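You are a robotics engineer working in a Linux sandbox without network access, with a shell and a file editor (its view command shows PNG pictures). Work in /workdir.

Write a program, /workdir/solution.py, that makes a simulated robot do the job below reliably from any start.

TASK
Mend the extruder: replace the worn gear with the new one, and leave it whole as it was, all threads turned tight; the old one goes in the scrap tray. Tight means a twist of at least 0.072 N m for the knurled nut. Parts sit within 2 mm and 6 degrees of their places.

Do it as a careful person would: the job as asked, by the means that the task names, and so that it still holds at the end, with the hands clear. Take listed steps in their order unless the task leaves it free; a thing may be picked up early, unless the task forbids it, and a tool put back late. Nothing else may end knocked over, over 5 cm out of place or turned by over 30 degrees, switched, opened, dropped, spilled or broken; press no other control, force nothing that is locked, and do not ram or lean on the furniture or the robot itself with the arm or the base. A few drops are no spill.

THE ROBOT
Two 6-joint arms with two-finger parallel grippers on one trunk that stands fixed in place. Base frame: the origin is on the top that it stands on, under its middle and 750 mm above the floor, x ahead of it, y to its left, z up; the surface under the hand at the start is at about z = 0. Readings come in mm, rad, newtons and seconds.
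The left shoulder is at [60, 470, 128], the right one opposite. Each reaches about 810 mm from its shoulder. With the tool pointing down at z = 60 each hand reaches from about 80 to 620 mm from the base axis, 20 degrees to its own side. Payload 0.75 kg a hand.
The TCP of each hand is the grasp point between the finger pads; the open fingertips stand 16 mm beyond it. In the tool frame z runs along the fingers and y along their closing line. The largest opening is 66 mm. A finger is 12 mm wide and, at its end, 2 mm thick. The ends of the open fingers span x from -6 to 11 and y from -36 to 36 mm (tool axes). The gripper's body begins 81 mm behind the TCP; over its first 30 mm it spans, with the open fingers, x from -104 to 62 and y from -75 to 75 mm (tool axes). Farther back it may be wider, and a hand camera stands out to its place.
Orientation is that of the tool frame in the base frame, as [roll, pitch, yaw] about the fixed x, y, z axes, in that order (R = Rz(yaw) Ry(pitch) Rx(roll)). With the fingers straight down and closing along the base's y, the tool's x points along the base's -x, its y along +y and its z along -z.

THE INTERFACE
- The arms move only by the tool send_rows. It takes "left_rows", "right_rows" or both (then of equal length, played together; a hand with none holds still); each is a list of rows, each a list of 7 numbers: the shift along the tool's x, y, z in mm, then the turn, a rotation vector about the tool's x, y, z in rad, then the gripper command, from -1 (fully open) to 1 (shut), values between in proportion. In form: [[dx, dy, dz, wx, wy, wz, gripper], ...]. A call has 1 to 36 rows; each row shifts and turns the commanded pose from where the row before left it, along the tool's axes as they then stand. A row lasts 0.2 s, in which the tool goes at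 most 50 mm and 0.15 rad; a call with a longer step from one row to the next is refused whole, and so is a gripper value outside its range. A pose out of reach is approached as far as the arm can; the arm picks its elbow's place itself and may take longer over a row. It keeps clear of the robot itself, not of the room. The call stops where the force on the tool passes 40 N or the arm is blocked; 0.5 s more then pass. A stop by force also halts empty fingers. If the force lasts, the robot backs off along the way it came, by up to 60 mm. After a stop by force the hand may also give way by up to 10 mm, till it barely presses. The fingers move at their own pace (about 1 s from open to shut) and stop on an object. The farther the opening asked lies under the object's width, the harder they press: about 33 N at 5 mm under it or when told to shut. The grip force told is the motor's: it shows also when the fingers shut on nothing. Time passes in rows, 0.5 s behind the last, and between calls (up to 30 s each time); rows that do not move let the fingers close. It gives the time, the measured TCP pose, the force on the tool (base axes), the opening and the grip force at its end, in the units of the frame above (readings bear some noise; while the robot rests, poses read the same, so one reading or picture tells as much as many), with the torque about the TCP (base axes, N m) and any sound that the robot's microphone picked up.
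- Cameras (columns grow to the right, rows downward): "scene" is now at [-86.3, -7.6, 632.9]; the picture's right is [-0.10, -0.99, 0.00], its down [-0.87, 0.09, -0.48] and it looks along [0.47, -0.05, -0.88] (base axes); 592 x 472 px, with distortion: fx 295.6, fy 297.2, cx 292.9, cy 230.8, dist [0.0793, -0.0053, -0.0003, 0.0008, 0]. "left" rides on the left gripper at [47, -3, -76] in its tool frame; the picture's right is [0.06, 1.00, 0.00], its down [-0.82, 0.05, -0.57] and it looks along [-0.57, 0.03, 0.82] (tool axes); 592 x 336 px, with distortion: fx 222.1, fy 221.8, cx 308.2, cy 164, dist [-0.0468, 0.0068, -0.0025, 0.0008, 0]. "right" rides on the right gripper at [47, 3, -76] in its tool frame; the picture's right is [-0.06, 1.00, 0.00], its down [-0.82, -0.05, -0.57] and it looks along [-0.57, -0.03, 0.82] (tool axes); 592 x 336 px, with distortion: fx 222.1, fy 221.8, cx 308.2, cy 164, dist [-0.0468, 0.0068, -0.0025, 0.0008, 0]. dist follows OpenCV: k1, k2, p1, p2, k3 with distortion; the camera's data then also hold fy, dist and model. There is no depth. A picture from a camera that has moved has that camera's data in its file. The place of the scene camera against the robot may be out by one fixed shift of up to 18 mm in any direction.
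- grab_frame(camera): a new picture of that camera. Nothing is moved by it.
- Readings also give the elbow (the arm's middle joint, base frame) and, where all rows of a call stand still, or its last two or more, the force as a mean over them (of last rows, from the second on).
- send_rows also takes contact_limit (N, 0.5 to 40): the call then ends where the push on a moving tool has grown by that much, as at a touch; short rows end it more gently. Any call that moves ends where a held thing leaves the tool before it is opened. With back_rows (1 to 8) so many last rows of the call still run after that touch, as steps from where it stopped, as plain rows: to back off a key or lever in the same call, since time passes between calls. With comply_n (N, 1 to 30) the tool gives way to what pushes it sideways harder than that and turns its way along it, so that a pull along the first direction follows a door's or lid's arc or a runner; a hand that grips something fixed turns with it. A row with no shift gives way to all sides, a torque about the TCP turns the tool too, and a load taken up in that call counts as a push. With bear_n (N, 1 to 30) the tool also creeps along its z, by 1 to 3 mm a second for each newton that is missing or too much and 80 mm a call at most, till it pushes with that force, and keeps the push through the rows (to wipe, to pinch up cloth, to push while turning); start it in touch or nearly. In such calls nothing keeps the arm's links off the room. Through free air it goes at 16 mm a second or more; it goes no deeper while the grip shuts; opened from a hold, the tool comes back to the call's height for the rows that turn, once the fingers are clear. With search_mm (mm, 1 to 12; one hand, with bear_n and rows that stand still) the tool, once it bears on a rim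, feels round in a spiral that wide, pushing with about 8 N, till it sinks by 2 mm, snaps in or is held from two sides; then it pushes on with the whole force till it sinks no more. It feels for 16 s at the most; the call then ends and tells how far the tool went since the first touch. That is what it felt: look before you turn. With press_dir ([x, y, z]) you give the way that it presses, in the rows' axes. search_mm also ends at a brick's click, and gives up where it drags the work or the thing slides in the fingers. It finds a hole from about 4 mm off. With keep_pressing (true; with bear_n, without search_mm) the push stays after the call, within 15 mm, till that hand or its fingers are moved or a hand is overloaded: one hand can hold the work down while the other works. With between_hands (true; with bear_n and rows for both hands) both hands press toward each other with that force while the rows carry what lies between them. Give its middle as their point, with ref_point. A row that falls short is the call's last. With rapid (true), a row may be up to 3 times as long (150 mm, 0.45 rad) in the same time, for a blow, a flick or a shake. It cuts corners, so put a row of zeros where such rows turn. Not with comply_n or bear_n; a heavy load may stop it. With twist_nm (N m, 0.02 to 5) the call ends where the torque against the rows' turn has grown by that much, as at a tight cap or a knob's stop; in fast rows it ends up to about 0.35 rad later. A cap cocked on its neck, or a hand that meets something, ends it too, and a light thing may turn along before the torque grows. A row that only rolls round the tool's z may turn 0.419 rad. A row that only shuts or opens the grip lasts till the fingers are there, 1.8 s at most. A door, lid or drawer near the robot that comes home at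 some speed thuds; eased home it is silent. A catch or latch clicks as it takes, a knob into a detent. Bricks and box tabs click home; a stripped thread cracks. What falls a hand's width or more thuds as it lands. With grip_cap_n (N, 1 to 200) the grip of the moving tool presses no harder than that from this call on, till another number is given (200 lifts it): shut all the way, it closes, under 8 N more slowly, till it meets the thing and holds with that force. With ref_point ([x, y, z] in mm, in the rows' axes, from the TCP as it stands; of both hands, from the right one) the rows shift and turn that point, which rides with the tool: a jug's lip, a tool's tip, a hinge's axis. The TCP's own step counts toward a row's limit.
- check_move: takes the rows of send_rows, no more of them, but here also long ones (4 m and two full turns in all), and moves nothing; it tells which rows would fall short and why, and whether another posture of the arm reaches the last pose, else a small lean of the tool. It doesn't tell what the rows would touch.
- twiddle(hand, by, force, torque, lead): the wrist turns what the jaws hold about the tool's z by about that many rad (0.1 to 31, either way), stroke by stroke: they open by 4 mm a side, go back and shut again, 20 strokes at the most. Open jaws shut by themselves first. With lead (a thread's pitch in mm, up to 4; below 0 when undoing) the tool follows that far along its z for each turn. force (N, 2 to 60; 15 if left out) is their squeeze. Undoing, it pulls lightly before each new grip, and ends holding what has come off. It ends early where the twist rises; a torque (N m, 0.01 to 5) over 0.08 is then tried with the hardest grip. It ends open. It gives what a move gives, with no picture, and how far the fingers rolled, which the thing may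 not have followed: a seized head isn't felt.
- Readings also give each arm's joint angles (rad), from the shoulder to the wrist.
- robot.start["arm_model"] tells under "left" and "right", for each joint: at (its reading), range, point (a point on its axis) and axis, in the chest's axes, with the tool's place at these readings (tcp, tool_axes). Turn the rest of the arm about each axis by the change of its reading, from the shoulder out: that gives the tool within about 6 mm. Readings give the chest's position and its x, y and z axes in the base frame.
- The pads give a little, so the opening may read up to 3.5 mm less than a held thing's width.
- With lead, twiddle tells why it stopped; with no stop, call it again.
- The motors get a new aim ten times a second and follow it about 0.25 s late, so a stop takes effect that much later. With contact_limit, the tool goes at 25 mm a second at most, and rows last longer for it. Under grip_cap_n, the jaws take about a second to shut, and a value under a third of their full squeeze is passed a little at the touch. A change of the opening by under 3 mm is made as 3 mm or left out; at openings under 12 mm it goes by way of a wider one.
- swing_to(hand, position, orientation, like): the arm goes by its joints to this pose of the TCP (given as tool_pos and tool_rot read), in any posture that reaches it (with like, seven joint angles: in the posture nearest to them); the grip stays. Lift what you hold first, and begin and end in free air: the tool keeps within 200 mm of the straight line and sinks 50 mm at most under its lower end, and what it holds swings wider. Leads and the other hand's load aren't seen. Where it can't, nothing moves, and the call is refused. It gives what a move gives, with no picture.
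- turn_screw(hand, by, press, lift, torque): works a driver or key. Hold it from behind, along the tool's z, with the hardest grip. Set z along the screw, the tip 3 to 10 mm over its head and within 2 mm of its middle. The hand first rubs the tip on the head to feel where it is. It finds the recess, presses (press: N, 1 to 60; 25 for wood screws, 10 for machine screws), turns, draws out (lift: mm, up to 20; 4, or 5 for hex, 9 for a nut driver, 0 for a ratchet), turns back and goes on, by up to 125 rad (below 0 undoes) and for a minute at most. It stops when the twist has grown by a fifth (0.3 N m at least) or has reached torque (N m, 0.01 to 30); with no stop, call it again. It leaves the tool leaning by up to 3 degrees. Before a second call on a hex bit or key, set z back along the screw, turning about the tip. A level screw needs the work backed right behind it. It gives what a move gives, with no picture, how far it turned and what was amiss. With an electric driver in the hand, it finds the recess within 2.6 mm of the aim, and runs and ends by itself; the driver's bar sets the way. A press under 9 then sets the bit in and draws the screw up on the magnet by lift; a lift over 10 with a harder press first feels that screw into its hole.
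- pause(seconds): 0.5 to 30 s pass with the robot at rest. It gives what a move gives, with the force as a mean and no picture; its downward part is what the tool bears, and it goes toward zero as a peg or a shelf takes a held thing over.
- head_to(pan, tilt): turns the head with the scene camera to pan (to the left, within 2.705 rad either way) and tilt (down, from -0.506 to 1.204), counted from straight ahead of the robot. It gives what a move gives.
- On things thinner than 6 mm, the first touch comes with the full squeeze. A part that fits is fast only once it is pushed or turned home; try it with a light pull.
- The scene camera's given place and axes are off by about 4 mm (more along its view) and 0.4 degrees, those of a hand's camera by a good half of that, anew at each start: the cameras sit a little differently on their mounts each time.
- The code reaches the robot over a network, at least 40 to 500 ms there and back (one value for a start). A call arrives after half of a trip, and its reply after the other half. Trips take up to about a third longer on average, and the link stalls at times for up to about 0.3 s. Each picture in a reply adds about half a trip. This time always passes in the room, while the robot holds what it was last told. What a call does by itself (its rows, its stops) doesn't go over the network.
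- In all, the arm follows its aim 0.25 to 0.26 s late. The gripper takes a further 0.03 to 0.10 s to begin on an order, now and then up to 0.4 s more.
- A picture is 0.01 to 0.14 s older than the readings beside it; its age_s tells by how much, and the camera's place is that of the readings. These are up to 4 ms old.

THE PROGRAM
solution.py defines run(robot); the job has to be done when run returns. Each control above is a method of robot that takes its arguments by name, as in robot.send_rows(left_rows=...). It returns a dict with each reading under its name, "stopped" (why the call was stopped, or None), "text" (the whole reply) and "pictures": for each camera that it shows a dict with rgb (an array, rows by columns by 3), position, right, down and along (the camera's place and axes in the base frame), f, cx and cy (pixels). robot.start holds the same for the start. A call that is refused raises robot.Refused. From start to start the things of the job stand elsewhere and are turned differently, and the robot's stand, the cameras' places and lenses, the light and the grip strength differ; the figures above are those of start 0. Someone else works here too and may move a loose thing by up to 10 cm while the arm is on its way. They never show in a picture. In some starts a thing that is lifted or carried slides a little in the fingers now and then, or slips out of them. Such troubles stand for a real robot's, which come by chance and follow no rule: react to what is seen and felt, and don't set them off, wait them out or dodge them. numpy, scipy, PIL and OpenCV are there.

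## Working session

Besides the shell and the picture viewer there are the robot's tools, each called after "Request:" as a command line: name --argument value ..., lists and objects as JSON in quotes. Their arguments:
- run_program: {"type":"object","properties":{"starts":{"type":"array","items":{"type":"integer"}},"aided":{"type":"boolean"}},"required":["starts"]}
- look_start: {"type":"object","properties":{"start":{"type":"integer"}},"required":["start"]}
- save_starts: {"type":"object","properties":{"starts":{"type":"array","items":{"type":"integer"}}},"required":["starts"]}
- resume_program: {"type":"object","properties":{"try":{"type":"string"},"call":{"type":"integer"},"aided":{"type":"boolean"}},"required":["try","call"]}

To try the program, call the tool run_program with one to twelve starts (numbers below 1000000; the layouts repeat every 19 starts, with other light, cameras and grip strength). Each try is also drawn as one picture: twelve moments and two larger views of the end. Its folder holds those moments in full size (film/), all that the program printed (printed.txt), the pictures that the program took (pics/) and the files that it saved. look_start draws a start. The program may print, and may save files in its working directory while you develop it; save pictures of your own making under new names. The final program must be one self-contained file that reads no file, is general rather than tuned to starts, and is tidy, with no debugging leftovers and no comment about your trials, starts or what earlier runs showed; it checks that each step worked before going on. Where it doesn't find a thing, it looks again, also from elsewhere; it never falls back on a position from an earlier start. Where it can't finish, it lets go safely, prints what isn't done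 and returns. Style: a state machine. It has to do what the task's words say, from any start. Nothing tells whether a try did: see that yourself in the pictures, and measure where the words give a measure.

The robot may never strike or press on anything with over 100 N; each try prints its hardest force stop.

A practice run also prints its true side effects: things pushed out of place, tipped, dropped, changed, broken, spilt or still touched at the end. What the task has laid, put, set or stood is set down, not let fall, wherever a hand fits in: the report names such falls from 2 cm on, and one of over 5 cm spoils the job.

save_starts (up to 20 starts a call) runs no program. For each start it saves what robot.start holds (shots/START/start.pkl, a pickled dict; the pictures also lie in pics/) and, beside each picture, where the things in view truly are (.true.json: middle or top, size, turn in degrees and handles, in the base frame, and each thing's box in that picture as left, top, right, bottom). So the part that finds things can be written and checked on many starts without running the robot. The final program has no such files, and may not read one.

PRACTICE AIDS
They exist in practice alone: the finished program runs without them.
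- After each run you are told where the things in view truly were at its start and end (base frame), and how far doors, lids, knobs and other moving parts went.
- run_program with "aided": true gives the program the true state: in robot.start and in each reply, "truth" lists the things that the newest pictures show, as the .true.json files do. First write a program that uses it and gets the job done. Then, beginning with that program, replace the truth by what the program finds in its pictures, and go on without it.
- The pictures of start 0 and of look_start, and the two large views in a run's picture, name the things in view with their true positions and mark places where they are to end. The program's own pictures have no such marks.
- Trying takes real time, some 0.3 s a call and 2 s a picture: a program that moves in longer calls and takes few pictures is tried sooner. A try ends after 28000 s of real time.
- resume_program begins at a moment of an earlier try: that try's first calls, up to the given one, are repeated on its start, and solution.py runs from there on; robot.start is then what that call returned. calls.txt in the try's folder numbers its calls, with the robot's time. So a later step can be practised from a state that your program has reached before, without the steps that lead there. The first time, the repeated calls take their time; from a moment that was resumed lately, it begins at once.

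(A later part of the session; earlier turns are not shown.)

```bash
cd /workdir; cat src/c_view.py
```

```text
# ---------------------------------------------------------------- pictures

# The open part of the bench lies between its front edge, the row of equipment and the arms' feet.
BENCH_FRONT, BACK_ROW, BENCH_SIDE = -60, 300, 370

# The direction in RGB along which a paint stands out; where two meet, the later one counts.
TINTS = {paint: unit(np.array(tint, float)) for paint, tint in (
    ('bore', (-1, -1, -1)), ('dark', (-1, -1, -1)), ('ring', (2, 1, -1)), ('brass', (8, 3, -10)), ('red', (2, -1, -1)))}

# How far a fit may stray from its guess: turns about x, y, z, then shifts.
FREE = np.array([0.1, 0.1, 1, 50, 50, 50])
LEVEL = np.array([0.004, 0.004, 1, 50, 50, 0.6])
STANDING = np.array([0.003, 0.003, 1, 50, 50, 2.0])


def ramp(values, low, high):
    return np.clip((values - low) / (high - low), 0, 1).astype(np.float32)


def bench_grid(step, z=0.0):
    """Points all over the open part of the bench."""
    x, y = np.mgrid[BENCH_FRONT:BACK_ROW:step, -BENCH_SIDE:BENCH_SIDE:step]
    return np.stack([x, y, z + 0 * x], -1).astype(float)


class View:
    """A picture and the pose of its camera; balance is the gain on each colour that makes the bench grey."""

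    def __init__(self, picture, camera, balance=None):
        self.picture, self.camera = picture, camera
        self.size = np.array(picture['rgb'].shape[1::-1])
        self.hidden = np.zeros(picture['rgb'].shape[:2], np.uint8)
        self.balance = self.bench_balance() if balance is None else balance
        self.rgb = np.float32(picture['rgb'] * self.balance)
        r, g, b = self.rgb.transpose(2, 0, 1)
        light = self.rgb.max(2) / np.percentile(self.rgb.max(2), 75)
        red = ramp((r - np.maximum(g, b)) / (r + 25), 0.2, 0.35)
        dark = ramp(light, 0.7, 0.5) * (1 - red)
        brass = ramp((g - b) / (g + 25), 0.1, 0.22) * ramp(r / (g + 1), 0.88, 0.97) * ramp(light, 0.35, 0.5) * (1 - red)
        green = ramp((g - np.maximum(r, b)) / (g + 25), 0.08, 0.16)
        grey = ramp(light, 0.9, 0.7) * (1 - red) * (1 - green)
        self.like = {'red': red, 'dark': dark, 'grey': grey, 'brass': brass, 'ring': brass, 'green': green}

    def bench_balance(self):
        colours = self.sample(self.picture['rgb'], self.project(bench_grid(10))).reshape(-1, 3)
        value = colours.max(1)
        pale = colours[(value > 70) & (colours.min(1) > 0.6 * value)]
        bench = np.median(pale, 0) if len(pale) > 50 else np.ones(3)
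        return bench[1] / bench

    def project(self, points, T=np.eye(4)):
        """Pixels of points that are given in the frame T."""
        pic, P = self.picture, app(inv(self.camera) @ T, points)
        x, y = (np.clip(P[..., k] / np.maximum(P[..., 2], 1), -2.5, 2.5) for k in (0, 1))
        k1, k2, p1, p2, k3 = pic['dist']
        r = x * x + y * y
        gain = 1 + r * (k1 + r * (k2 + r * k3))
        return np.stack([pic['f'] * (x * gain + 2 * p1 * x * y + p2 * (r + 2 * x * x)) + pic['cx'],
                         pic['fy'] * (y * gain + p1 * (r + 2 * y * y) + 2 * p2 * x * y) + pic['cy']], -1)

    def point_at(self, pixel, z):
        """The point at height z that shows at this pixel."""
        pic = self.picture
        K = np.array([[pic['f'], 0, pic['cx']], [0, pic['fy'], pic['cy']], [0, 0, 1]])
        flat = cv2.undistortPoints(np.array([[pixel]], float), K, np.array(pic['dist'], float)).ravel()
        ray = self.camera[:3, :3] @ np.r_[flat, 1]
        return self.camera[:3, 3] + ray * (z - self.camera[2, 3]) / ray[2]

    def sample(self, image, pixels):
        pixels = pixels.astype(np.float32)
        return cv2.remap(image, pixels[..., 0], pixels[..., 1], cv2.INTER_LINEAR)

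    def fill(self, image, points, T, value):
        hull = cv2.convexHull(np.int32(self.project(points, T) * 8))
        cv2.fillConvexPoly(image, hull, value, cv2.LINE_8, 3)

    def hide(self, points, T):
        """Leaves out of all fits what lies behind the hull of these points."""
        self.fill(self.hidden, points, T, 1)

    def patches(self, paint, z, smallest, largest):
        """Middles of the patches of a paint at height z over the open bench, the largest first; areas in mm^2."""
        grid = bench_grid(2, z)
        seen = self.sample(self.like[paint] * (1 - self.hidden), self.project(grid))
        seen = cv2.morphologyEx(np.uint8(seen > 0.35), cv2.MORPH_CLOSE, np.ones((3, 3), np.uint8))
        count, labels, stats, _ = cv2.connectedComponentsWithStats(seen)
        areas = 4 * stats[:, cv2.CC_STAT_AREA]
        return [grid[labels == k].mean(0) * [1, 1, 0] for k in sorted(range(1, count), key=lambda k: -areas[k])
                if smallest < areas[k] < largest]

    def free_room(self):
        """Points on the bench, how far the bare bench or tray floor runs on round each, and which are on the tray."""
        grid = bench_grid(2)
        pixels = self.project(grid)
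        shade = np.log(cv2.GaussianBlur(self.sample(self.rgb, pixels), (0, 0), 1) + 20)
        rough = np.hypot(*np.gradient(shade, axis=(0, 1))).max(2)
        other = self.like['red'] + self.like['brass'] + self.hidden
        bare = (rough < 0.045) & (self.sample(other, pixels) < 0.5) & (shade.max(2) > np.median(shade.max(2)) - 0.6)
        room = 2 * cv2.distanceTransform(np.pad(np.uint8(bare), 1), cv2.DIST_L2, 5)[1:-1, 1:-1]
        return grid, room, self.sample(self.like['green'], pixels) > 0.5

    def is_on_tray(self, p, radius):
        a = np.arange(12) * np.pi / 6
        ring = p + radius * np.c_[np.cos(a), np.sin(a), 0 * a]
        return self.sample(self.like['green'] + self.like['red'], self.project(ring[None])).mean() > 0.5

    def roughness(self, T, radius, heights):
        """How finely striped the near side of a cylinder is at these heights."""
        eye = app(inv(T), self.camera[:3, 3])
        a = np.arctan2(eye[1], eye[0]) + np.linspace(-1, 1, 24)
        wall = np.array([np.c_[radius * np.cos(a), radius * np.sin(a), z + 0 * a] for z in heights])
        return np.abs(np.diff(np.log(self.sample(self.rgb, self.project(wall, T)).mean((0, 2)) + 5), 2)).mean()

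    def borders(self, solids, T):
        """The model's visible borders between two paints: points, pixels, normals, tints and weights."""
        eye = app(inv(T), self.camera[:3, 3])
        edges = [solid.edges(eye) for solid in solids]
        owner = np.concatenate([[k] * len(points) for k, (points, _) in enumerate(edges)])
        P, along = (np.vstack(column) for column in zip(*edges))
        rays, pixels = P - eye, self.project(P, T)
        distance, across = np.linalg.norm(rays, axis=1), np.cross(along, rays)
        weights = np.array([solid.weight for solid in solids])[owner]
        column, row = np.clip(pixels, 0, self.size - 1).astype(int).T
        keep = ((pixels > 4) & (pixels < self.size - 5)).all(1) & (self.hidden[row, column] == 0)
        keep &= (weights > 0) & (np.linalg.norm(across, axis=1) > 0.15 * distance)
        P, along, rays, pixels, distance, across, weights, owner = (
            a[keep] for a in (P, along, rays, pixels, distance, unit(across), weights, owner))
        paints = np.array([paint for solid in solids for paint in (solid.paint, solid.wall)] + ['ground'])
        keep, own, sides = np.ones(len(P), bool), np.zeros(len(P), bool), []
        for sign in (1, -1):
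            near, t = first_hits(solids, eye, rays + sign * 0.15 * across)
            far, _ = first_hits(solids, eye, rays + sign * across * (1.5 * distance / self.picture['f'])[:, None])
            keep &= ((t - 1) * distance > -2.5) & ((paints[near] == paints[far]) | (paints[near] == 'shade'))
            own |= near // 2 == owner
            sides.append(paints[near])
        sides = np.array(sides)
        keep &= own & (sides[0] != sides[1]) & (sides != 'any').all(0) & ~np.isin(sides, ['shade', 'ground']).all(0)
        tints = np.zeros((len(P), 3))
        for paint, tint in TINTS.items():
            tints[sides[0] == paint], tints[sides[1] == paint] = tint, -tint
        normals = unit(self.project(P + 0.1 * along, T) - pixels)[:, ::-1] * [1, -1]
        normals *= np.sign(((self.project(P + 0.1 * across, T) - pixels) * normals).sum(1))[:, None]
        return P[keep], pixels[keep], normals[keep], tints[keep], weights[keep]

    def edges_near(self, pixels, normals, tints, reach):
        """The best edge along each normal within reach px, and its strength from 0 to 1."""
        s = np.arange(-reach - 1, reach + 1.01, 0.5)
        profile = 0
        for aside in (-0.8, 0, 0.8):
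            at = (pixels + aside * normals[:, ::-1] * [-1, 1])[:, None] + s[:, None] * normals[:, None]
            at = at.astype(np.float32)
            profile += cv2.remap(self.rgb, at[..., 0], at[..., 1], cv2.INTER_CUBIC, borderMode=cv2.BORDER_REPLICATE) / 3
        change = profile[:, 2:] - profile[:, :-2]
        slope = np.where(tints.any(1)[:, None], (change * tints[:, None]).sum(2), np.linalg.norm(change, axis=2))
        before, here, after, s = slope[:, :-2], slope[:, 1:-1], slope[:, 2:], s[2:-2]
        peak = (here >= after) & (here > before) & (here > 4)
        merit = peak * np.sqrt(np.clip(here, 0, 80)) * np.exp(-0.5 * (s / (0.8 * reach)) ** 2)
        best, found = (np.arange(len(pixels)), merit.argmax(1)), merit.max(1) > 0
        bend = np.minimum(before[best] - 2 * here[best] + after[best], -1e-6)
        offset = np.where(found, s[best[1]] + 0.25 * (before[best] - after[best]) / bend, 0)
        return pixels + offset[:, None] * normals, found * np.sqrt(np.clip(here[best] / 25, 0, 1))

    def fit(self, solids, guess, spread, axes=np.eye(3)):
        """The pose near guess at which the model lies on the picture's edges, and the share of it that does."""
        centre, local = np.array([0, 0, max(solid.z1 for solid in solids) - 10]), guess[:3, :3].T @ axes

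        def moved(x):
            return nudged(guess, np.r_[local @ x[:3], local @ x[3:]], centre)

        x, T = np.zeros(6), guess
        for reach in (6, 4, 3, 2, 2):
            P, pixels, normals, tints, weights = self.borders(solids, T)
            if len(P) < 12:
                return guess, 0.0
            seen, strength = self.edges_near(pixels, normals, tints, reach)

            def residuals(x):
                return ((self.project(P, moved(x)) - seen) * normals).sum(1)

            x = robust_fit(residuals, x, strength * weights, spread, reach)
            T = moved(x)
        return T, float(weights[(strength > 0) & (np.abs(residuals(x)) < 0.8)].sum() / weights.sum())

    def likeness(self, solids, T):
        """How surely a small part shows at T, by sharp edges and by its colour: 1 and more is sure. Also its edges' count."""
        _, pixels, normals, tints, weights = self.borders(solids, T)
        if weights.sum() < 25:
            return 0.0, 0
        seen, strength = self.edges_near(pixels, normals, tints, 2)
        sharp = np.average((np.linalg.norm(seen - pixels, axis=1) < 0.8) * strength ** 2, weights=weights)
        inside = np.zeros_like(self.hidden)
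        self.fill(inside, solids[0].corners, T, 1)
        around = cv2.dilate(inside, np.ones((9, 9), np.uint8)) - cv2.dilate(inside, np.ones((3, 3), np.uint8))
        within, without = (cv2.mean(self.like[solids[0].paint], mask & (1 - self.hidden))[0] for mask in (inside, around))
        return sharp + (within - without) / 2, weights.sum()

    def match(self, solids, guess, radius, count=1):
        """The places within radius of guess where the model's colours show best: (merit, pose) each."""
        paints = sorted({solid.paint for solid in solids} & set(self.like))
        labels = np.zeros(self.rgb.shape[:2], np.uint8)
        for solid in sorted(solids, key=lambda solid: solid.z1):
            self.fill(labels, solid.corners, guess, paints.index(solid.paint) + 1 if solid.paint in paints else 0)
        if not labels.any():
            return []
        top = app(guess, [0, 0, max(solid.z1 for solid in solids if solid.paint in paints)])
        scale = self.picture['f'] / np.linalg.norm(top - self.camera[:3, 3])
        reach, rim = int(radius * scale) + 2, np.ones((2 * int(4 * scale) + 3,) * 2, np.uint8)
        x, y, w, h = cv2.boundingRect(cv2.dilate(labels, rim))
        merit, total = np.zeros((2 * reach + 1,) * 2, np.float32), 0
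        for k, paint in enumerate(paints):
            inside = np.uint8(labels[y:y + h, x:x + w] == k + 1)
            around = cv2.dilate(inside, rim) - inside
            if inside.any() and around.any():
                stencil = np.float32(inside / inside.sum() - around / around.sum())
                seen = np.pad(self.like[paint] * (1 - self.hidden), reach)[y:y + h + 2 * reach, x:x + w + 2 * reach]
                weight = np.sqrt(inside.sum()) * (0.5 if paint == 'dark' else 1)
                merit += weight * cv2.matchTemplate(seen, stencil, cv2.TM_CCORR)
                total += weight
        places = []
        for _ in range(count):
            _, best, _, at = cv2.minMaxLoc(merit / max(total, 1))
            there = self.point_at(self.project(top) + at - reach, top[2])
            places.append((best, pose(p=there - top) @ guess))
            cv2.circle(merit, at, len(rim), 0, -1)
        return places

    def find(self, solids, guesses, radius, spread, tries=4):
        """The best fit of the model within radius of any of the guesses: pose and share."""
        count = -(-tries // len(guesses)) if radius > 25 else 1
        places = sorted((place for guess in guesses for place in self.match(solids, guess, radius, count)),
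                        key=lambda place: -place[0])
        best = guesses[0], 0.0
        for merit, T in places[:tries]:
            if merit > 0.2:
                for _, closer in self.match(solids, T, 8):
                    best = max(best, self.fit(solids, closer, spread), key=lambda fit: fit[1])
        return best
```

```bash
cd /workdir; cat src/d_arm.py
```

```text
# ---------------------------------------------------------------- the arms

JOINTS = [0, 1, 3, 4, 5, 6]                         # the six that move, among the seven readings
STIFFNESS = np.array([47, 265, 227, 45, 80, 10.4])      # N m / rad
TRAIL = np.array([4.5, 9, 8.5, 2.5, 2.5, 5]) / 1000     # how far friction holds each joint back, 320 mm out
WRIST_RANGE = 2.95
REACH = 560                                         # from the shoulder's axis, with the fingers down
MAST = np.array([15, 0])
PAD = np.array([0, 0, 11])                          # where the fingertips hold, in the tool frame
HARD, FIRM, SOFT = 200, 20, 12                      # caps on the grip, N
LIGHT = 7                                           # a force reading that tells a touch from the joints' friction
WIDEST = 66
ALL_ROUND = np.arange(24) * np.pi / 12
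MOST_ROWS = 36
REST = 3                                            # rows after which the joints have stopped creeping
CRUISE = 135                                        # a TCP height at which a held part clears the extruder

# A finger's outline as its hand's camera sees it, from the root over the tip; y counts from the pad.
FINGER = np.array([[17.87, 24.7, -34.5], [8.6, 0.23, 16], [-1.37, -0.1, 15.07], [-27.15, 7.1, -54.2]])
FINGER_HULL = np.array([[9.5, -1, 18], [-4, -1, 18], [-31, -1, -60], [20, -1, -55], [9.5, 3, 18], [20, 40, -55]])
BOTH_FINGERS = np.vstack([(FINGER_HULL + [0, 8, 0]) * [1, side, 1] for side in (1, -1)])

# The gripper's body is a cross of rail, bracket and camera: its corners in the tool frame.
BODY = np.array([[-104, -20, -81], [-104, 20, -81], [-30, 75, -81], [30, 75, -81], [62, 20, -65], [62, -20, -65],
                 [30, -75, -81], [-30, -75, -81]])


def hand_outline(gap):
    """Points on the edges of the fingers and of the gripper's body, in the tool frame."""
    rims = [(FINGER + [0, gap / 2 + 2, 0]) * [1, side, 1] for side in (1, -1)] + [BODY]
    return np.vstack([np.linspace(a, b, 12) for rim in rims for a, b in zip(rim, np.roll(rim, -1, 0))])


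def hand(p, heading):
    """The tool pointing down at p, with its camera looking along the heading."""
    return pose(turn([0, 0, heading]) @ np.diag([-1.0, 1, -1]), p)


def leaning(p, heading, lean):
    """The tool with its fingertips at p, swung up from pointing down toward the heading."""
    T = hand([0, 0, 0], heading) @ pose(turn([0, -lean, 0]))
    return pose(T[:3, :3], p - app(T, PAD + [3.6, 0, 0]))


class Chain:
    """The kinematics of an arm."""

    def __init__(self, model, chest):
        self.zero = np.array(model['at'])[JOINTS]
        self.points = np.array(model['point'])[JOINTS] + chest
        self.axes = unit(np.array(model['axis'])[JOINTS])
        self.home = pose(turn(rotvec(np.array(model['tool_axes']).T)), np.array(model['tcp']) + chest)

    def links(self, q):
        T, points, axes = np.eye(4), [], []
        for point, axis, R in zip(self.points, self.axes, turn(self.axes * (q - self.zero)[:, None])):
            points.append(app(T, point))
            axes.append(T[:3, :3] @ axis)
            T = T @ pose(R, point - R @ point)
        return T @ self.home, np.array(points), np.array(axes)

    def tool(self, q):
        return self.links(q)[0]

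    def solve(self, target, q):
        for _ in range(40):
            T, points, axes = self.links(q)
            error = np.r_[target[:3, 3] - T[:3, 3], 200 * rotvec(target[:3, :3] @ T[:3, :3].T)]
            if np.abs(error).max() < 1e-3:
                return q
            J = np.c_[np.cross(axes, T[:3, 3] - points), 200 * axes].T
            step = np.linalg.solve(J.T @ J + np.eye(6), J.T @ error)
            q = q + step * min(1, 0.5 / np.abs(step).max())
        raise Trouble('a pose is out of reach')


class Arm:
    """An arm with its hand and camera.

    The true joint angles are the readings plus offset, which a survey finds. The joints are soft:
    each order leads the aim by the droop, by the friction and by what a wanted push takes.
    """

    def __init__(self, robot, side):
        self.robot, self.side = robot, side
        self.sign = 1 if side == 'left' else -1
        self.chain = Chain(robot.start['arm_model'][side], robot.start['chest position'])
        self.shoulder, self.hub = self.chain.points[0], np.array([170, 230 * self.sign, CRUISE + 20])
        self.posts = {'mast': (MAST, 32, np.inf), 'foot': (self.shoulder, 80, np.inf)}
        self.offset, self.droop = np.zeros(6), np.zeros(6)
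        mount = turn(np.radians([-26.89, -28.51, 90.23]))
        if side == 'left':
            mount = np.diag([1, -1, 1]) @ mount @ np.diag([-1, 1, 1])
        self.eye = pose(mount, [47, -2.8 * self.sign, -76.1])
        self.balance, self.surveyed = None, False
        self.command, self.part, self.hold, self.sounds = -1.0, None, None, ''
        self.other = None
        self.start_anew(robot.start)

    def start_anew(self, reply):
        """At the start and after any stop, an arm aims at the place where it is."""
        self.read(reply)
        self.aim, self.sent, self.push = self.q, self.q, np.zeros(3)

    def read(self, reply):
        def value(name):
            return reply[f'{self.side}_{name}']

        reading = pose(Rotation.from_euler('xyz', value('tool_rot')).as_matrix(), value('tool_pos'))
        self.q = self.chain.solve(reading, np.array(value('joint angles'))[JOINTS])
        self.gap, self.force, self.moment = value('finger_gap'), np.array(value('contact_force')), value('moment')[2]
        self.sounds += str(reply.get('heard') or '')

    def tool(self):
        return self.chain.tool(self.q + self.offset)

    def aimed(self):
        return self.chain.tool(self.aim + self.offset)

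    # ---- room

    def bearing(self, p):
        return np.arctan2(p[1] - self.shoulder[1], p[0] - self.shoulder[0])

    def unwound(self, T):
        """The tool's heading, counted on from the one at which the wrist is in the middle of its range."""
        middle = self.bearing(T[:3, 3])
        return middle + wrap(yaw_of(T) - middle)

    def reaches(self, p):
        return 170 < apart(p, self.shoulder) < REACH

    def room(self, T):
        """How far the hand and the forearm stay from the back row and the posts, and the wrist from its stops."""
        def clearance(outline, post):
            return -cv2.pointPolygonTest(np.float32(outline)[:, :2].copy(), (float(post[0]), float(post[1])), True)

        corners, wrist = app(T, BODY), app(T, [0, 0, -200])
        back = (BACK_ROW + 0.58 * np.maximum(corners[:, 2] - 85, 0) - corners[:, 0]).min()
        posts = [clearance(corners, post) - radius for post, radius, height in self.posts.values()
                 if corners[:, 2].min() < height]
        forearm = clearance([T[:3, 3], wrist, self.shoulder, wrist], MAST) - 65
        stops = 300 * (WRIST_RANGE - abs(self.unwound(T) - self.bearing(T[:3, 3])))
        return min(back, forearm, stops, *posts)

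    def merit(self, T):
        """The best tool pose is one with ample room that takes little turning."""
        return min(self.room(T), 35) - 2 * abs(self.unwound(T) - self.unwound(self.aimed()))

    def best(self, poses):
        return max(poses, key=self.merit)

    def facing(self, p):
        """The tool pointing down at p, in the best heading."""
        return self.best([hand(p, heading) for heading in ALL_ROUND])

    def lookout(self, p):
        """A tool pose with room, high over p or as near to that as can be."""
        for point in np.linspace([*p[:2], CRUISE], self.hub, 10):
            T = self.facing(point)
            if self.reaches(point) and self.room(T) > 20 and point[0] < BACK_ROW - 40:
                break
        return T

    def sweep(self, p, longest=22):
        """The lowest heading and the length of the longest stroke at p that has room."""
        middle = self.bearing(p)
        headings = middle + np.arange(-11, 12) * np.pi / 12.5
        rooms = np.array([min(self.room(hand(p, heading)), 25) for heading in headings])
        first, steps = max(((first, steps) for steps in range(6, longest + 1) for first in range(len(headings) - steps)),
                           key=lambda s: rooms[s[0]:s[0] + s[1] + 1].min() + 1.5 * s[1] - 0.1 * abs(s[0] + s[1] / 2 - 11))
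        return headings[first], headings[first + steps] - headings[first]

    # ---- moves

    def send(self, rows, order, **options):
        """Plays rows that lead to the joint order. True if a twist that was asked for has ended them."""
        rows = [[float(value) for value in row] for row in rows]
        reply = self.robot.send_rows(**{f'{self.side}_rows': rows}, **options)
        self.read(reply)
        self.sent, self.command, stop = order, rows[-1][6], reply['stopped']
        if stop:
            reply = self.robot.pause(seconds=1)
            self.start_anew(reply)
            self.other.start_anew(reply)
        if self.has_lost_part():
            raise Slipped(f'the {self.part.name} has slipped out')
        if stop and not ('twist_nm' in options and 'torque grew' in stop):
            raise Trouble(f'the {self.side} arm was stopped: {stop}')
        return bool(stop)

    def has_lost_part(self):
        return self.part is not None and self.gap < self.part.width - 7

    def order(self, aim, way):
        """The joint order that brings the joints to aim, each from the side that way tells."""
        T, points, axes = self.chain.links(aim + self.offset)
        trail = TRAIL * [1, apart(T[:3, 3], self.shoulder) / 320, 1, 1, 1, 1]
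        torques = np.cross(axes, app(T, PAD) - points) @ self.push / 1000
        return aim - self.droop + trail * np.clip(way / 0.001, -1, 1) + torques / STIFFNESS

    def obey(self, orders):
        """Sends joint orders, with as many rows for each as its step takes."""
        steps = [self.sent]
        for order in orders:
            step = inv(self.chain.tool(steps[-1])) @ self.chain.tool(order)
            count = int(max(np.linalg.norm(step[:3, 3]) / 45, np.linalg.norm(rotvec(step[:3, :3])) / 0.14,
                            np.abs(order - steps[-1]).max() / 0.3)) + 1
            steps += list(np.linspace(steps[-1], order, count + 1)[1:])
        for first in range(0, len(steps) - 1, MOST_ROWS):
            batch = steps[first:first + MOST_ROWS + 1]
            poses = [self.chain.tool(q) for q in batch]
            moves = [inv(a) @ b for a, b in zip(poses, poses[1:])]
            self.send([[*D[:3, 3], *rotvec(D[:3, :3]), self.command] for D in moves], batch[-1])

    def play(self, aims, rest=0):
        orders = [self.order(b, b - a) for a, b in zip([self.aim, *aims], aims)]
        self.aim = aims[-1]
        self.obey(orders + orders[-1:] * rest)

    def poses(self, start, target, pace):
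        """Tool poses on the straight way, with the heading turned the way that the wrist can go."""
        a, b = self.unwound(start), self.unwound(target)
        lean = turn([0, 0, -a]) @ start[:3, :3]
        tip = rotvec(turn([0, 0, -b]) @ target[:3, :3] @ lean.T)
        way = target[:3, 3] - start[:3, 3]
        count = int(np.ceil(max(np.linalg.norm(way) / pace, np.hypot(b - a, np.linalg.norm(tip)) / 0.12, 1)))
        return [pose(turn([0, 0, a + f * (b - a)]) @ turn(f * tip) @ lean, start[:3, 3] + f * way)
                for f in np.arange(1, count + 1) / count]

    def line(self, *targets, pace=30):
        """The joint aims that lead straight to each target in turn."""
        start, q, aims = self.aimed(), self.aim + self.offset, []
        for target in targets:
            for T in self.poses(start, target, pace):
                q = self.chain.solve(T, q)
                aims.append(q - self.offset)
            start = target
        return aims

    def route(self, target):
        """The joint aims that lead to the target over everything on the bench."""
        start = self.aimed()
        if apart(start[:3, 3], target[:3, 3]) < 15 and abs(self.unwound(start) - self.unwound(target)) < 0.2:
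            return self.line(target)
        up, over = (shift(z=max(CRUISE - T[2, 3], 0)) @ T for T in (start, target))
        ways = [[up, over], [up, hand(self.hub, yaw_of(up)), hand(self.hub, yaw_of(over)), over]]

        def room(way):
            return min(10, *(self.room(T) for a, b in zip(way, way[1:]) for T in self.poses(a, b, 30)))

        return self.line(*max(ways, key=room), target)

    def go(self, *targets, pace=30):
        self.play(self.line(*targets, pace=pace))

    def travel(self, target):
        self.play(self.route(target))

    def rise(self, z):
        T = self.aimed()
        self.go(shift(z=max(z - T[2, 3], 0)) @ T, pace=15)

    def settle(self, target, within=0.5, pace=10):
        """Brings the fingertips to within so many mm of the target, as a rule. They must be free."""
        self.play(self.line(target, pace=pace), REST)
        for attempt in range(14):
            error = app(self.tool(), PAD) - app(target, PAD)
            self.droop += (self.q - self.aim) * (0.4 if attempt else 0.8)
            if np.hypot(*error[:2]) < within * (1 + attempt / 10) and abs(error[2]) < 2 * within:
                return
            self.obey([self.order(self.aim, (self.aim - self.q) / 2)] * REST)
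        if np.linalg.norm(error) > 2 + 2 * within:
            raise Trouble(f'the {self.side} hand does not get to its place')

    def glide(self, dz, step=2.0, limit=LIGHT):
        """Goes up or down step by step. False if it meets the limit (N) on the way."""
        count = int(np.ceil(abs(dz) / step))
        for _ in range(count):
            self.go(shift(z=dz / count) @ self.aimed(), pace=1.5)
            if -np.sign(dz) * self.force[2] > limit:
                return False
        return True

    def load(self, push):
        """Changes gently to the orders that make the fingertips press with this force."""
        orders = []
        for self.push in np.linspace(self.push, push, int(np.linalg.norm(push - self.push) / 4) + 2)[1:]:
            orders.append(self.order(self.aim, np.zeros(6)))
        self.obey(orders)

    def bear(self, force):
        """Makes the fingertips press with this force from where they are."""
        self.aim = self.q
        self.load(force)
        for _ in range(4):
            if np.linalg.norm(force + self.force) > 2.5:
                self.load(self.push + 0.5 * (force + self.force))

    def relax(self):
        """Takes the strain off the hand where it is."""
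        self.aim = self.q
        self.load(np.zeros(3))

    def tug(self, length, rise):
        """A short sharp pull along the fingers, which ends so far up."""
        order, self.aim = (self.chain.solve(self.chain.tool(q) @ shift(z=-rise), q) for q in (self.sent, self.aim))
        self.send([[0, 0, -length, 0, 0, 0, 1], [0, 0, length - rise, 0, 0, 0, 1]], order, rapid=True)

    def roll(self, angle, pace=0.4, **options):
        """Turns the tool about its axis, clockwise from above."""
        count = int(np.clip(np.ceil(abs(angle) / pace), 1, MOST_ROWS))
        change = np.array([0, 0, 0, 0, 0, angle])
        order = self.chain.solve(self.chain.tool(self.sent) @ upright([0, 0, 0], angle), self.sent + change)
        self.aim = self.aim + change
        return self.send([[0, 0, 0, 0, 0, angle / count, self.command]] * count, order, **options)

    def back_off(self, gap):
        """Opens the fingers to the gap, and draws them back along their length."""
        self.relax()
        self.open(gap)
        self.go(self.aimed() @ shift(z=-15), pace=5)
        self.go(self.aimed() @ shift(z=-35), pace=15)

    # ---- fingers

    def open(self, gap):
        self.part = None
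        self.send([[0, 0, 0, 0, 0, 0, np.clip(1 - 2 * gap / WIDEST, -1, 1)]], self.sent)

    def shut(self, width, force=HARD):
        self.send([[0, 0, 0, 0, 0, 0, 1]], self.sent, grip_cap_n=force)
        if self.gap > width + 0.5:
            self.read(self.robot.pause(seconds=1))
        if not width - 4.5 < self.gap < width + 2:
            raise Trouble(f'the fingers shut to {self.gap:.1f} mm, not {width:.0f} mm')

    # ---- camera

    def look(self):
        self.read(self.robot.pause(seconds=0.5))
        view = View(self.robot.grab_frame(camera=self.side)['pictures'][self.side], self.tool() @ self.eye, self.balance)
        view.q, view.gap = self.q, self.gap
        for side in (1, -1):
            view.hide((FINGER_HULL + [0, self.gap / 2, 0]) * [1, side, 1], self.tool())
        return view

    def fit_eye(self, views):
        """Finds how the camera sits on the hand from the fingers' outlines."""
        def outline(gap):
            spans = np.linspace(0.35, 0.96, 30), np.linspace(0.25, 0.75, 8), np.linspace(0.03, 0.85, 40)
            edges = [((a + f[:, None] * (b - a) + [0, gap / 2, 0]) * [1, side, 1],
                      np.tile(unit(b - a) * [side, 1, side], (len(f), 1)))
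                     for side in (1, -1) for a, b, f in zip(FINGER, FINGER[1:], spans)]
            return (np.vstack(column) for column in zip(*edges))

        def pixels(view, P, x):
            return view.project(P, view.camera @ inv(nudged(self.eye, x, np.zeros(3))))

        x = np.zeros(6)
        for reach in (12, 10, 8, 6, 4, 3, 2, 2):
            sets, weights = [], []
            for view in views:
                P, along = outline(view.gap)
                at = pixels(view, P, x)
                normals = unit(pixels(view, P + 0.1 * along, x) - at)[:, ::-1] * [1, -1]
                seen, strength = view.edges_near(at, normals, np.tile(TINTS['dark'], (len(P), 1)), reach)
                sets.append((view, P, seen, normals))
                weights.append((strength > 0.9) * 0.45 / len(views))

            def residuals(x):
                return np.concatenate([((pixels(view, P, x) - seen) * n).sum(1) for view, P, seen, n in sets])

            x = robust_fit(residuals, x, np.concatenate(weights), np.array([0.005] * 3 + [3, 3, 2.5]), reach)
        self.eye = nudged(self.eye, x, np.zeros(3))

    def fit_offsets(self, sightings, top, yaw):
        """Finds the joints' offsets from (view, pose) pairs of one thing that stands at this yaw. Returns its pose."""
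        seen = [(view.q, inv(view.camera) @ T) for view, T in sightings]

        def unknowns(x):
            return upright(x[6:9], x[9]), nudged(self.eye, x[10:], np.zeros(3))

        def residuals(x):
            T, eye = unknowns(x)
            errors = [inv(M) @ inv(self.chain.tool(q + x[:6]) @ eye) @ T for q, M in seen]
            misfit = [np.r_[(app(D, top) - top) / [0.3, 0.3, 0.5], rotvec(D[:3, :3]) / 0.004] for D in errors]
            return np.r_[np.ravel(misfit), x[:6] / np.radians([2, 0.7, 0.7, 4, 4, 4]), x[8] / 1.5,
                         wrap(x[9] - yaw) / 0.01, x[10:13] / 0.002, x[13:] / 0.25]

        last = sightings[-1][1]
        start = np.r_[self.offset, last[:2, 3], 0, yaw_of(last), np.zeros(6)]
        result = least_squares(residuals, start, x_scale='jac', loss='soft_l1')
        if np.median(np.abs(result.fun)) > 1.5:
            raise Trouble(f'the views of the {self.side} hand do not agree')
        self.offset, self.surveyed = result.x[:6], True
        T, self.eye = unknowns(result.x)
        return T
```

```bash
cd /workdir; sed -n 1,450p src/e_job.py
```

```text
# ---------------------------------------------------------------- the job

GOOD_FIT, FAIR_FIT = 0.65, 0.55                             # shares of a model's edges that the picture bears out
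LIKE_ENOUGH = 0.8                                           # the likeness at which a small part counts as seen
HOLD_SPREAD = np.array([0.004, 0.04, 0.004, 3, 0.4, 2])     # how a part may lie in the fingers, in the tool's axes
SEAT_SPREAD = np.array([0.003, 0.003, 0.003, 0.2, 0.2, 3])  # and how on its shaft or studs
LEANS = np.radians([-30, 0, 38])                            # how the hand can lean with its fingertips on the bench
POST_GRIP = 64.5                                            # the height at which the left hand holds a post
POST_LEAN = np.radians(70)
STROKE_GAP = 28
SEATED_TWIST, TIGHT_TWISTS = 0.05, (0.12, 0.1)              # N m; the stop comes some 0.02 before the nut has them
MOST_VISITS = 10                                            # to any one state


class Part:
    """A part that comes off. Its frame is under its middle; the TCP takes it grip above that."""

    def __init__(self, name, shape, width, grip, seat, tip, yaws):
        self.name, self.shape, self.width, self.grip = name, shape, width, grip
        self.seat, self.tip = np.array(seat), tip       # its place on the extruder, and the top of what it goes over
        self.yaws = yaws                                # headings, in the extruder's frame, in which the fingers fit
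        self.middle = np.array([0, 0, shape()[0].z1 / 2])
        self.is_round = width < 20
        self.mounted = self.tight = self.dropped = False
        self.lift = 0.0                                 # how far it is above its seat while mounted
        self.pose = None                                # how it lies while loose
        self.place = None                               # where it was last, while it is missing

    def mount(self, lift):
        self.mounted, self.lift = True, lift if lift > 1.5 else 0.0

    def lose(self, place):
        self.mounted, self.tight, self.pose, self.place = False, False, None, place

    def stances(self, p):
        """The poses in which it can come to rest with its middle at p."""
        yaws = [turn([0, 0, a]) for a in np.arange(12) * np.pi / 12]
        if self.is_round:
            yaws = [np.eye(3), turn([np.pi, 0, 0])] + [R @ R @ turn([0, np.pi / 2, 0]) for R in yaws]
        return [pose(R, p - R @ self.middle) for R in yaws]

    def grips(self):
        """The tool poses that take it as it lies, with the fingertips just past its middle."""
        R, middle = self.pose[:3, :3], app(self.pose, self.middle)
        if abs(R[2, 2]) > 0.7:
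            lines = [R @ [np.cos(a), np.sin(a), 0] for a in (ALL_ROUND if self.is_round else self.yaws)]
        else:
            lines = [sign * unit(np.cross(R[:, 2], [0, 0, 1])) for sign in (1, -1)]
        for y in lines:
            x = unit(np.cross([0, 0, 1], y))
            for lean in LEANS:
                axes = np.c_[x, y, np.cross(x, y)] @ turn([0, -lean, 0])
                yield pose(axes, middle - axes @ [3.6, 0, 13])


def lean_of(hold):
    """The lean of the hand at which a part that it holds like this stands upright."""
    return np.arctan2(-hold[0, 2], -hold[2, 2])


def lean_short(hold):
    """By how much the hand falls short of that lean on the bench."""
    return lean_of(hold) - np.clip(lean_of(hold), LEANS[0], LEANS[-1])


class Job:
    def __init__(self, robot):
        self.robot = robot
        self.mishaps = (Trouble, robot.Refused, cv2.error, np.linalg.LinAlgError)
        self.right, self.left = self.arms = Arm(robot, 'right'), Arm(robot, 'left')
        self.right.other, self.left.other = self.left, self.right
        between_posts = np.radians([45, 225, 33, 57, 213, 237])
        self.nuts = [Part('knurled nut', nut_shape, 18, 21, [*stud, NUT_SEAT], STUD_TIP, ALL_ROUND) for stud in STUDS]
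        self.cover = Part('cover', cover_shape, 42, 17.7, [0, 0, COVER_SEAT], STUD_TIP, np.arange(4) * np.pi / 2)
        self.worn = Part('worn gear', worn_gear_shape, 18, 25.5, [0, 0, GEAR_SEAT], SHAFT_TIP, between_posts)
        self.new = Part('new gear', new_gear_shape, 18, 25.5, [0, 0, GEAR_SEAT], SHAFT_TIP, between_posts)
        self.parts = [*self.nuts, self.cover, self.worn, self.new]
        for part in self.parts[:4]:
            part.mounted = True
        self.frame = self.scrap = self.holding = None
        self.table = self.first_yaw = 0.0
        self.scene_error = np.zeros(3)
        self.checked = False
        self.visits = Counter()

    # ---- what is where

    def missing(self):
        return [part for part in self.parts
                if not part.mounted and part.pose is None and all(arm.part is not part for arm in self.arms)]

    def loose(self):
        return [part for part in self.parts if part.pose is not None]

    def awkward(self):
        """The loose parts that have tipped over, or lie on or next to the extruder."""
        return [part for part in self.loose() if not (part is self.worn and self.is_scrapped())
                and (part.pose[2, 2] < 0.99 or apart(part.pose[:3, 3], self.frame[:3, 3]) < 80)]

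    def topmost(self):
        """The mounted parts that nothing covers."""
        layers = ([part for part in layer if part.mounted] for layer in (self.nuts, [self.cover], [self.worn, self.new]))
        return next((layer for layer in layers if layer), [])

    def is_scrapped(self):
        gear = self.worn
        return gear.pose is not None and np.abs(app(inv(self.scrap) @ gear.pose, gear.middle)[:2]).max() < 40

    # ---- looking

    def scene(self):
        picture = self.robot.grab_frame(camera='scene')['pictures']['scene']
        axes = turn(rotvec(np.array([picture['right'], picture['down'], picture['along']]).T))
        return View(picture, pose(axes, picture['position'] - self.scene_error))

    def extruder_shape(self):
        solids = body_shape()
        for part in self.parts:
            if part.mounted:
                solids += part.shape(*(part.seat + [0, 0, part.lift]))
        if self.cover in self.missing():
            solids.append(Solid('any', COVER_SEAT, STUD_TIP + 9, disc=(0, 0, 31), weight=0))
        return solids

    def set_frame(self, T):
        top = app(T, [0, 0, 80])
        self.frame = upright(top - [0, 0, 80], yaw_of(T))
        self.right.posts['extruder'] = self.left.posts['extruder'] = (top, 40, 112)

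    def overviews(self):
        """Pictures of the bench from ever new places: the scene camera's, then the hands' from high up."""
        self.stand_both_back()
        yield self.scene(), LEVEL
        for arm in self.arms:
            p = arm.hub + [0, 0, 75]
            for aside in (0, 2, -2):
                arm.travel(hand(p, arm.bearing(p) + aside))
                yield arm.look(), FREE
            self.stand_back(arm)

    def find_large(self, name, shape, z, smallest, largest):
        """The rough pose of a thing that shows a red patch of this size at height z."""
        for view, spread in self.overviews():
            fits = [view.find(shape, [upright(p, yaw) for yaw in np.arange(36) * np.pi / 18], 25, spread)
                    for p in view.patches('red', z, smallest, largest)]
            T, share = max(fits, key=lambda fit: fit[1], default=(None, 0))
            if share > FAIR_FIT:
                return upright([*T[:2, 3], self.table], yaw_of(T))
        raise Trouble(f'the {name} is nowhere to be seen')

    def survey(self, arm, shape, guess, height):
        """Looks at a thing from many sides, which sets the arm's offsets and its camera's place. Returns its pose."""
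        top, T, views, sightings = np.array([0, 0, height]), guess, [], []
        low, span = arm.sweep(app(guess, top + [0, 0, 60]), 13)
        for share, ahead, aside, up in ((0.5, -20, 0, 85), (0.5, 0, 0, 55), (0.25, -10, 35, 60), (0, 0, 0, 55),
                                        (0.25, -10, -35, 60), (0.5, -45, 0, 65), (0.75, 0, 20, 55), (1, -10, 0, 55)):
            heading = low + share * span
            target = hand(app(T, top) + turn([0, 0, heading]) @ [ahead, aside, up + max(70 - height, 0)], heading)
            if views and arm.room(target) < 10:
                continue
            arm.travel(target)
            arm.droop += 0.7 * (arm.q - arm.aim)
            views.append(arm.look())
            seen, fit = views[-1].find(shape, [T], 15, FREE) if sightings else (T, 0)
            if fit < GOOD_FIT:
                seen, fit = views[-1].find(shape, [T @ upright([0, 0, 0], a) for a in np.arange(-3, 4) * 0.1], 70, FREE)
            if fit > GOOD_FIT:
                T = seen
                sightings.append((views[-1], seen))
        if len(sightings) < 5:
            raise Trouble(f'the {arm.side} hand gets too few good views')
        arm.balance = np.median([view.balance for view in views], 0)
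        arm.fit_eye(views)
        return arm.fit_offsets(sightings, top, yaw_of(guess))

    def measure_hold(self, arm, view):
        """Sees how the part lies in the fingers, and hides it from other fits in this view."""
        tool, shape = arm.tool(), arm.part.shape()
        T, share = view.fit(shape, tool @ arm.hold, HOLD_SPREAD, tool[:3, :3])
        if share < GOOD_FIT:
            slides = [nudged(np.eye(4), np.array([0, pitch, 0, x, 0, z]), PAD) @ arm.hold
                      for pitch in (0, -0.15, 0.15) for x in (0, -4, 4) for z in (0, 4, 8)]
            fits = [view.fit(shape, tool @ hold, HOLD_SPREAD, tool[:3, :3]) for hold in slides]
            T, share = max([(T, share + 0.15), *fits], key=lambda fit: fit[1])
        if share > FAIR_FIT:
            arm.hold = inv(tool) @ T
        view.hide(shape[0].corners * [1.1, 1.1, 1], tool @ arm.hold)

    def glance(self):
        """Looks at the extruder from where the right hand is. Returns the view, or None if it does not show."""
        arm, shape = self.right, self.extruder_shape()
        view = arm.look()
        if arm.part:
            self.measure_hold(arm, view)
        if self.holding:
            view.hide(BOTH_FINGERS, self.at_post(self.frame, *self.holding))
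        guess = upright([*self.frame[:2, 3], self.table], yaw_of(self.frame))
        fits = [view.fit(shape, guess, LEVEL), view.find(shape, [guess], 12, LEVEL)]
        if max(share for _, share in fits) < GOOD_FIT:
            fits.append(view.find(shape, [guess @ upright([0, 0, 0], a) for a in np.arange(-6, 7) * 0.1], 25, LEVEL))
        T, share = max(fits, key=lambda fit: fit[1])
        if share < FAIR_FIT:
            return None
        self.set_frame(T)
        return view

    def inspect(self, over):
        """Looks at the extruder from the tool pose over(), which depends on where the extruder stands."""
        for _ in range(3):
            before = self.frame
            self.right.travel(over())
            view = self.glance()
            if view is None:
                raise Trouble('the extruder is not where it was')
            if apart(self.frame[:3, 3], before[:3, 3]) < 5:
                return view
        raise Trouble('the extruder does not stay put')

    def lift_seen(self, part):
        """Looks for the part on its shaft or studs, from up to three sides: how far above its seat, or None."""
        low, span = self.right.sweep(app(self.frame, [*part.seat[:2], CRUISE]), 14)
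        for heading in (low + span / 2, low, low + span):
            view = self.inspect(lambda: hand(app(self.frame, [*part.seat[:2], part.seat[2] + 55]), heading) @ shift(x=8))
            seat = self.frame @ shift(*part.seat)
            T, share = max((view.fit(part.shape(), seat @ shift(z=lift), SEAT_SPREAD)
                            for lift in np.arange(0, part.tip - part.seat[2] - 3, 2.5)), key=lambda fit: fit[1])
            x, y, lift = app(inv(seat), T[:3, 3])
            if share > GOOD_FIT and np.hypot(x, y) < 1.5 and lift > -2.5:
                return lift
        return None

    def sight_tray(self):
        """Looks at the scrap tray from above with the left hand."""
        arm = self.left
        arm.travel(arm.facing(app(self.scrap, [0, 0, 90])))
        T, share = arm.look().find(SCRAP_SHAPE, [self.scrap], 15, STANDING)
        self.scrap = T if share > FAIR_FIT else None
        if self.scrap is None:
            raise Trouble('the scrap tray is not where it was')

    def look_closely(self, arm, p, headings):
        """A view of a loose part whose middle is at p, from the best of these headings."""
        z = CRUISE if apart(p, self.frame[:3, 3]) < 80 else p[2] + 50
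        T = arm.best([hand([*p[:2], z], heading) for heading in headings])
        arm.travel(T if arm.room(T) > 0 else arm.lookout(p))
        return arm.look()

    def spot(self, arm, part):
        """Looks at a loose part from close by, and notes its pose."""
        for _ in range(3):
            p = app(part.pose, part.middle)
            view = self.look_closely(arm, p, ALL_ROUND)
            part.pose, _ = view.find(part.shape(), [part.pose], 30, STANDING)
            if view.likeness(part.shape(), part.pose)[0] < LIKE_ENOUGH:
                part.lose(p)
                raise Trouble(f'the {part.name} is not where it was')
            if part is self.new and part.dropped:
                teeth, hub = (view.roughness(part.pose, 8.8, np.arange(4) + z) for z in (2, 12))
                if hub > 1.5 * teeth:
                    part.pose = nudged(part.pose, np.array([np.pi, 0, 0, 0, 0, 0]), part.middle)
            if apart(app(part.pose, part.middle), p) < 6:
                return
        raise Trouble(f'the {part.name} does not stay put')

    def likely_places(self, part):
        """Where to look for a missing part: where it was, where the scene shows its colour, then everywhere."""
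        if part.place is not None:
            yield part.place
        self.stand_both_back()
        view = self.scene()
        blobs = view.match(part.shape()[:1], upright([120, 0, 0]), 400, 30)
        places = [app(T, part.middle) for merit, T in blobs if merit > 0.2]
        places = [p for p in places if self.is_unclaimed(p)]
        rest = [*bench_grid(100).reshape(-1, 3) + [50, 20, 0], *app(self.frame, 1.2 * np.c_[square(45, 0), np.zeros(4)])]
        near = self.frame[:3, 3] if part.place is None else part.place
        yield from places if part.place is None else sorted(places, key=lambda p: apart(p, near))
        yield from sorted(rest, key=lambda p: apart(p, near))

    def is_unclaimed(self, p):
        """True if p is over the open bench, and no part is known to be there."""
        if not (BENCH_FRONT < p[0] < BACK_ROW - 25 and abs(p[1]) < BENCH_SIDE and apart(p, MAST) > 55):
            return False
        known = [app(part.pose, part.middle) for part in self.loose()]
        known += [app(self.frame, part.seat + part.middle) for part in self.parts if part.mounted]
        return all(np.linalg.norm(p - there) > 12 for there in known)

    def recognise(self, view, part, near, radius):
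        """The pose in which the part shows near a place, however it lies and on whatever. None if it does not."""
        shape, eye, poses = part.shape(), view.camera[:3, 3], []
        guesses = [upright(near - part.middle)] if radius < 20 else [upright([*near[:2], z]) for z in (0, 60)]
        for blob in [T for guess in guesses for merit, T in view.match(shape[:1], guess, radius, 3) if merit > 0.25]:
            ray = app(blob, part.middle) - eye
            (face,), (t,) = first_hits(self.extruder_shape(), app(inv(self.frame), eye - part.middle),
                                       ray[None] @ self.frame[:3, :3])
            p = eye + ray * (t if face >= 0 else (self.table + part.middle[2] - eye[2]) / ray[2])
            if face < 0 and view.is_on_tray(p - part.middle, 0.8 * part.width):
                p = p + ray * TRAY_FLOOR / ray[2]
            if (face < 0 or face % 2 == 0) and self.is_unclaimed(p) and apart(p, near) < 2 * radius:
                poses += [view.find(shape, [guess], 8, STANDING)[0] for guess in part.stances(p)]
        rated = [(*view.likeness(shape, T), T) for T in poses]
        rated = [((likeness - 0.6) * edges, T) for likeness, edges, T in rated if likeness > LIKE_ENOUGH + 0.05]
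        return max(rated, key=lambda rating: rating[0])[1] if rated else None

    def free_place(self, part, near, arms):
        """A bare place for the part, close to near, at which these arms have room."""
        grid, room, on_tray = (a[::4, ::4] for a in self.scene().free_room())
        grid[..., 2] = self.table + TRAY_FLOOR * on_tray
        usable = (room > part.width / 2 + 18) & (grid[..., 0] > 10)
        cost = np.linalg.norm(grid[..., :2] - near[:2], axis=2) - np.minimum(room, 50) + 100 * on_tray * (len(arms) == 1)
        others = [other.pose[:3, 3] for other in self.loose() if other is not part]
        for need in (25, 10):
            for p in grid[usable][np.argsort(cost[usable])]:
                if all(apart(p, other) > 60 for other in others) and all(
                        arm.reaches(p) and arm.room(arm.facing(p + [0, 0, part.grip])) > need for arm in arms):
                    return p
        raise Trouble(f'there is no free place for the {part.name}')

    # ---- handling

    def at_seat(self, part, yaw, up=0.0):
        """The tool pose that holds the part so far above its seat."""
        return hand(app(self.frame, part.seat + [0, 0, part.grip + up]), yaw_of(self.frame) + yaw)

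    def best_yaw(self, part):
        return yaw_of(self.right.best([self.at_seat(part, yaw) for yaw in part.yaws])) - yaw_of(self.frame)

    def take(self, arm, part, T):
        """Shuts the fingers on the part, whose pose is T."""
        arm.shut(part.width)
        hold = inv(arm.tool()) @ T
        askew = np.arctan2(-hold[1, 0], hold[1, 1])
        arm.part, part.pose = part, None
        arm.hold = hold @ upright([0, 0, 0], askew if part.is_round else wrap(4 * askew) / 4)
        arm.hold[1, 3] = 0

    def pick_up(self, arm, part, room_later=None):
        """Lifts a loose part. One that is not round is taken at the heading that has room now and later."""
        arm.open(part.width + 18)
        self.spot(arm, part)
        if part in self.awkward():
            raise Trouble(f'the {part.name} does not stand as it should')
        p = part.pose[:3, 3] + [0, 0, part.grip]
        if part.is_round:
            target = arm.facing(p)
        else:
            grips = {yaw: hand(p, yaw_of(part.pose) + yaw) for yaw in part.yaws}
            target = grips[max(grips, key=lambda yaw: min(arm.room(grips[yaw]), room_later(yaw)))]
        target = target @ shift(x=-2)
        arm.go(shift(z=30) @ target)
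        arm.settle(shift(z=6) @ target, 1.5)
        arm.settle(target, 0.8, 3)
        self.take(arm, part, part.pose)
        arm.rise(target[2, 3] + 25)

    def fetch(self, arm, part, room_later=None):
        """Gets a loose part into this hand; from beyond its reach the other hand brings it over."""
        if not arm.reaches(part.pose[:3, 3]):
            self.stand_back(arm)
            place = self.free_place(part, np.array([190, 0]), self.arms)
            self.pick_up(arm.other, part, lambda yaw: np.inf)
            self.put_down(arm.other, place)
        self.stand_back(arm.other)
        self.pick_up(arm, part, room_later)

    def put_down(self, arm, p):
        """Stands the held part at p. If it is held too far aslant for that, it is left to tip onto its face."""
        part, short = arm.part, lean_short(arm.hold)

        def over(z, yaw):
            hold = nudged(np.eye(4), np.array([0, -short, 0, 0, 0, 0]), app(arm.hold, part.middle)) @ arm.hold
            return upright(p + [0, 0, z + 4 * bool(short)], yaw) @ inv(hold)

        yaw = max(ALL_ROUND, key=lambda yaw: arm.merit(over(0, yaw)))
        arm.travel(over(30, yaw))
        self.measure_hold(arm, arm.look())
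        arm.settle(over(6, yaw), 1.5)
        if arm.glide(-24):
            raise Trouble(f'the {part.name} finds no ground')
        arm.relax()
        T = arm.tool() @ arm.hold
        if abs(short) > 0.15:
            part.lose(p)
        else:
            part.pose = upright([*T[:2, 3], p[2]], yaw_of(T))
        arm.back_off(part.width + 16)

    def stand_back(self, arm):
        p = np.array([190, 340 * arm.sign, 200])
        if np.linalg.norm(arm.aimed()[:3, 3] - p) > 20:
            arm.travel(hand(p, arm.bearing(p)))

    def stand_both_back(self):
        for arm in self.arms:
            self.stand_back(arm)

    def arm_for(self, p):
        return min(self.arms, key=lambda arm: apart(p, arm.shoulder) - 50 * (arm is self.right))

    def height(self):
        """How high the part in the right hand is on the extruder."""
        return app(inv(self.frame) @ self.right.tool() @ self.right.hold, [0, 0, 0])[2]

    def grasp(self, part, yaw, deeper=0):
        """Takes hold of the cover or the gear on the extruder."""
        arm = self.right
        arm.open(part.width + (6 if deeper else 12))
        self.inspect(lambda: self.at_seat(part, yaw, 45))
        target = self.at_seat(part, yaw) @ shift(x=-4 if deeper else -2)
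        arm.settle(shift(z=part.tip - part.seat[2]) @ target, 1.2)
        arm.settle(target, 0.7, 5)
        if not arm.glide(-deeper, 1.5):
            arm.relax()
        self.take(arm, part, self.frame @ shift(*part.seat))

    def draw_off(self, part):
        """Lifts the part in the fingers straight off the extruder. False if it does not follow a light pull."""
        arm = self.right
        if not (arm.glide(6, 1.5) and arm.glide(part.tip + 3 - self.height(), 3, LIGHT + 2)):
            arm.relax()
            return False
        part.mounted, part.lift = False, 0.0
        arm.rise(CRUISE)
        return True

    def slide_on(self, part, yaw):
        """Lowers the held part over its shaft or studs as far as it goes with a light push."""
        arm = self.right

        def over(z):
            return self.frame @ upright([*part.seat[:2], z], yaw) @ inv(arm.hold)

        self.inspect(lambda: over(STUD_TIP + 28))
        for miss in ((0, 0), (0, 0), (1, 0), (-1, 0), (0, 1), (0, -1)):
            arm.settle(over(part.tip + 7), 1.2)
            self.glance()
            arm.settle(over(part.tip + 2) @ shift(*miss), 0.4, 3)
            arm.glide(-7, 1)
            if self.height() < part.tip - 3:
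                break
            arm.relax()
        else:
            raise Trouble(f'the {part.name} does not go on')
        for force in (HARD, SOFT):
            arm.shut(part.width, force)
            if arm.glide(part.seat[2] - self.height() - 14, 2, LIGHT + 2):
                raise Trouble(f'the {part.name} finds no seat')
            if self.height() < part.seat[2] + THREAD_LENGTH + 1.5:
                break
            arm.relax()
        part.mount(self.height() - part.seat[2])
```

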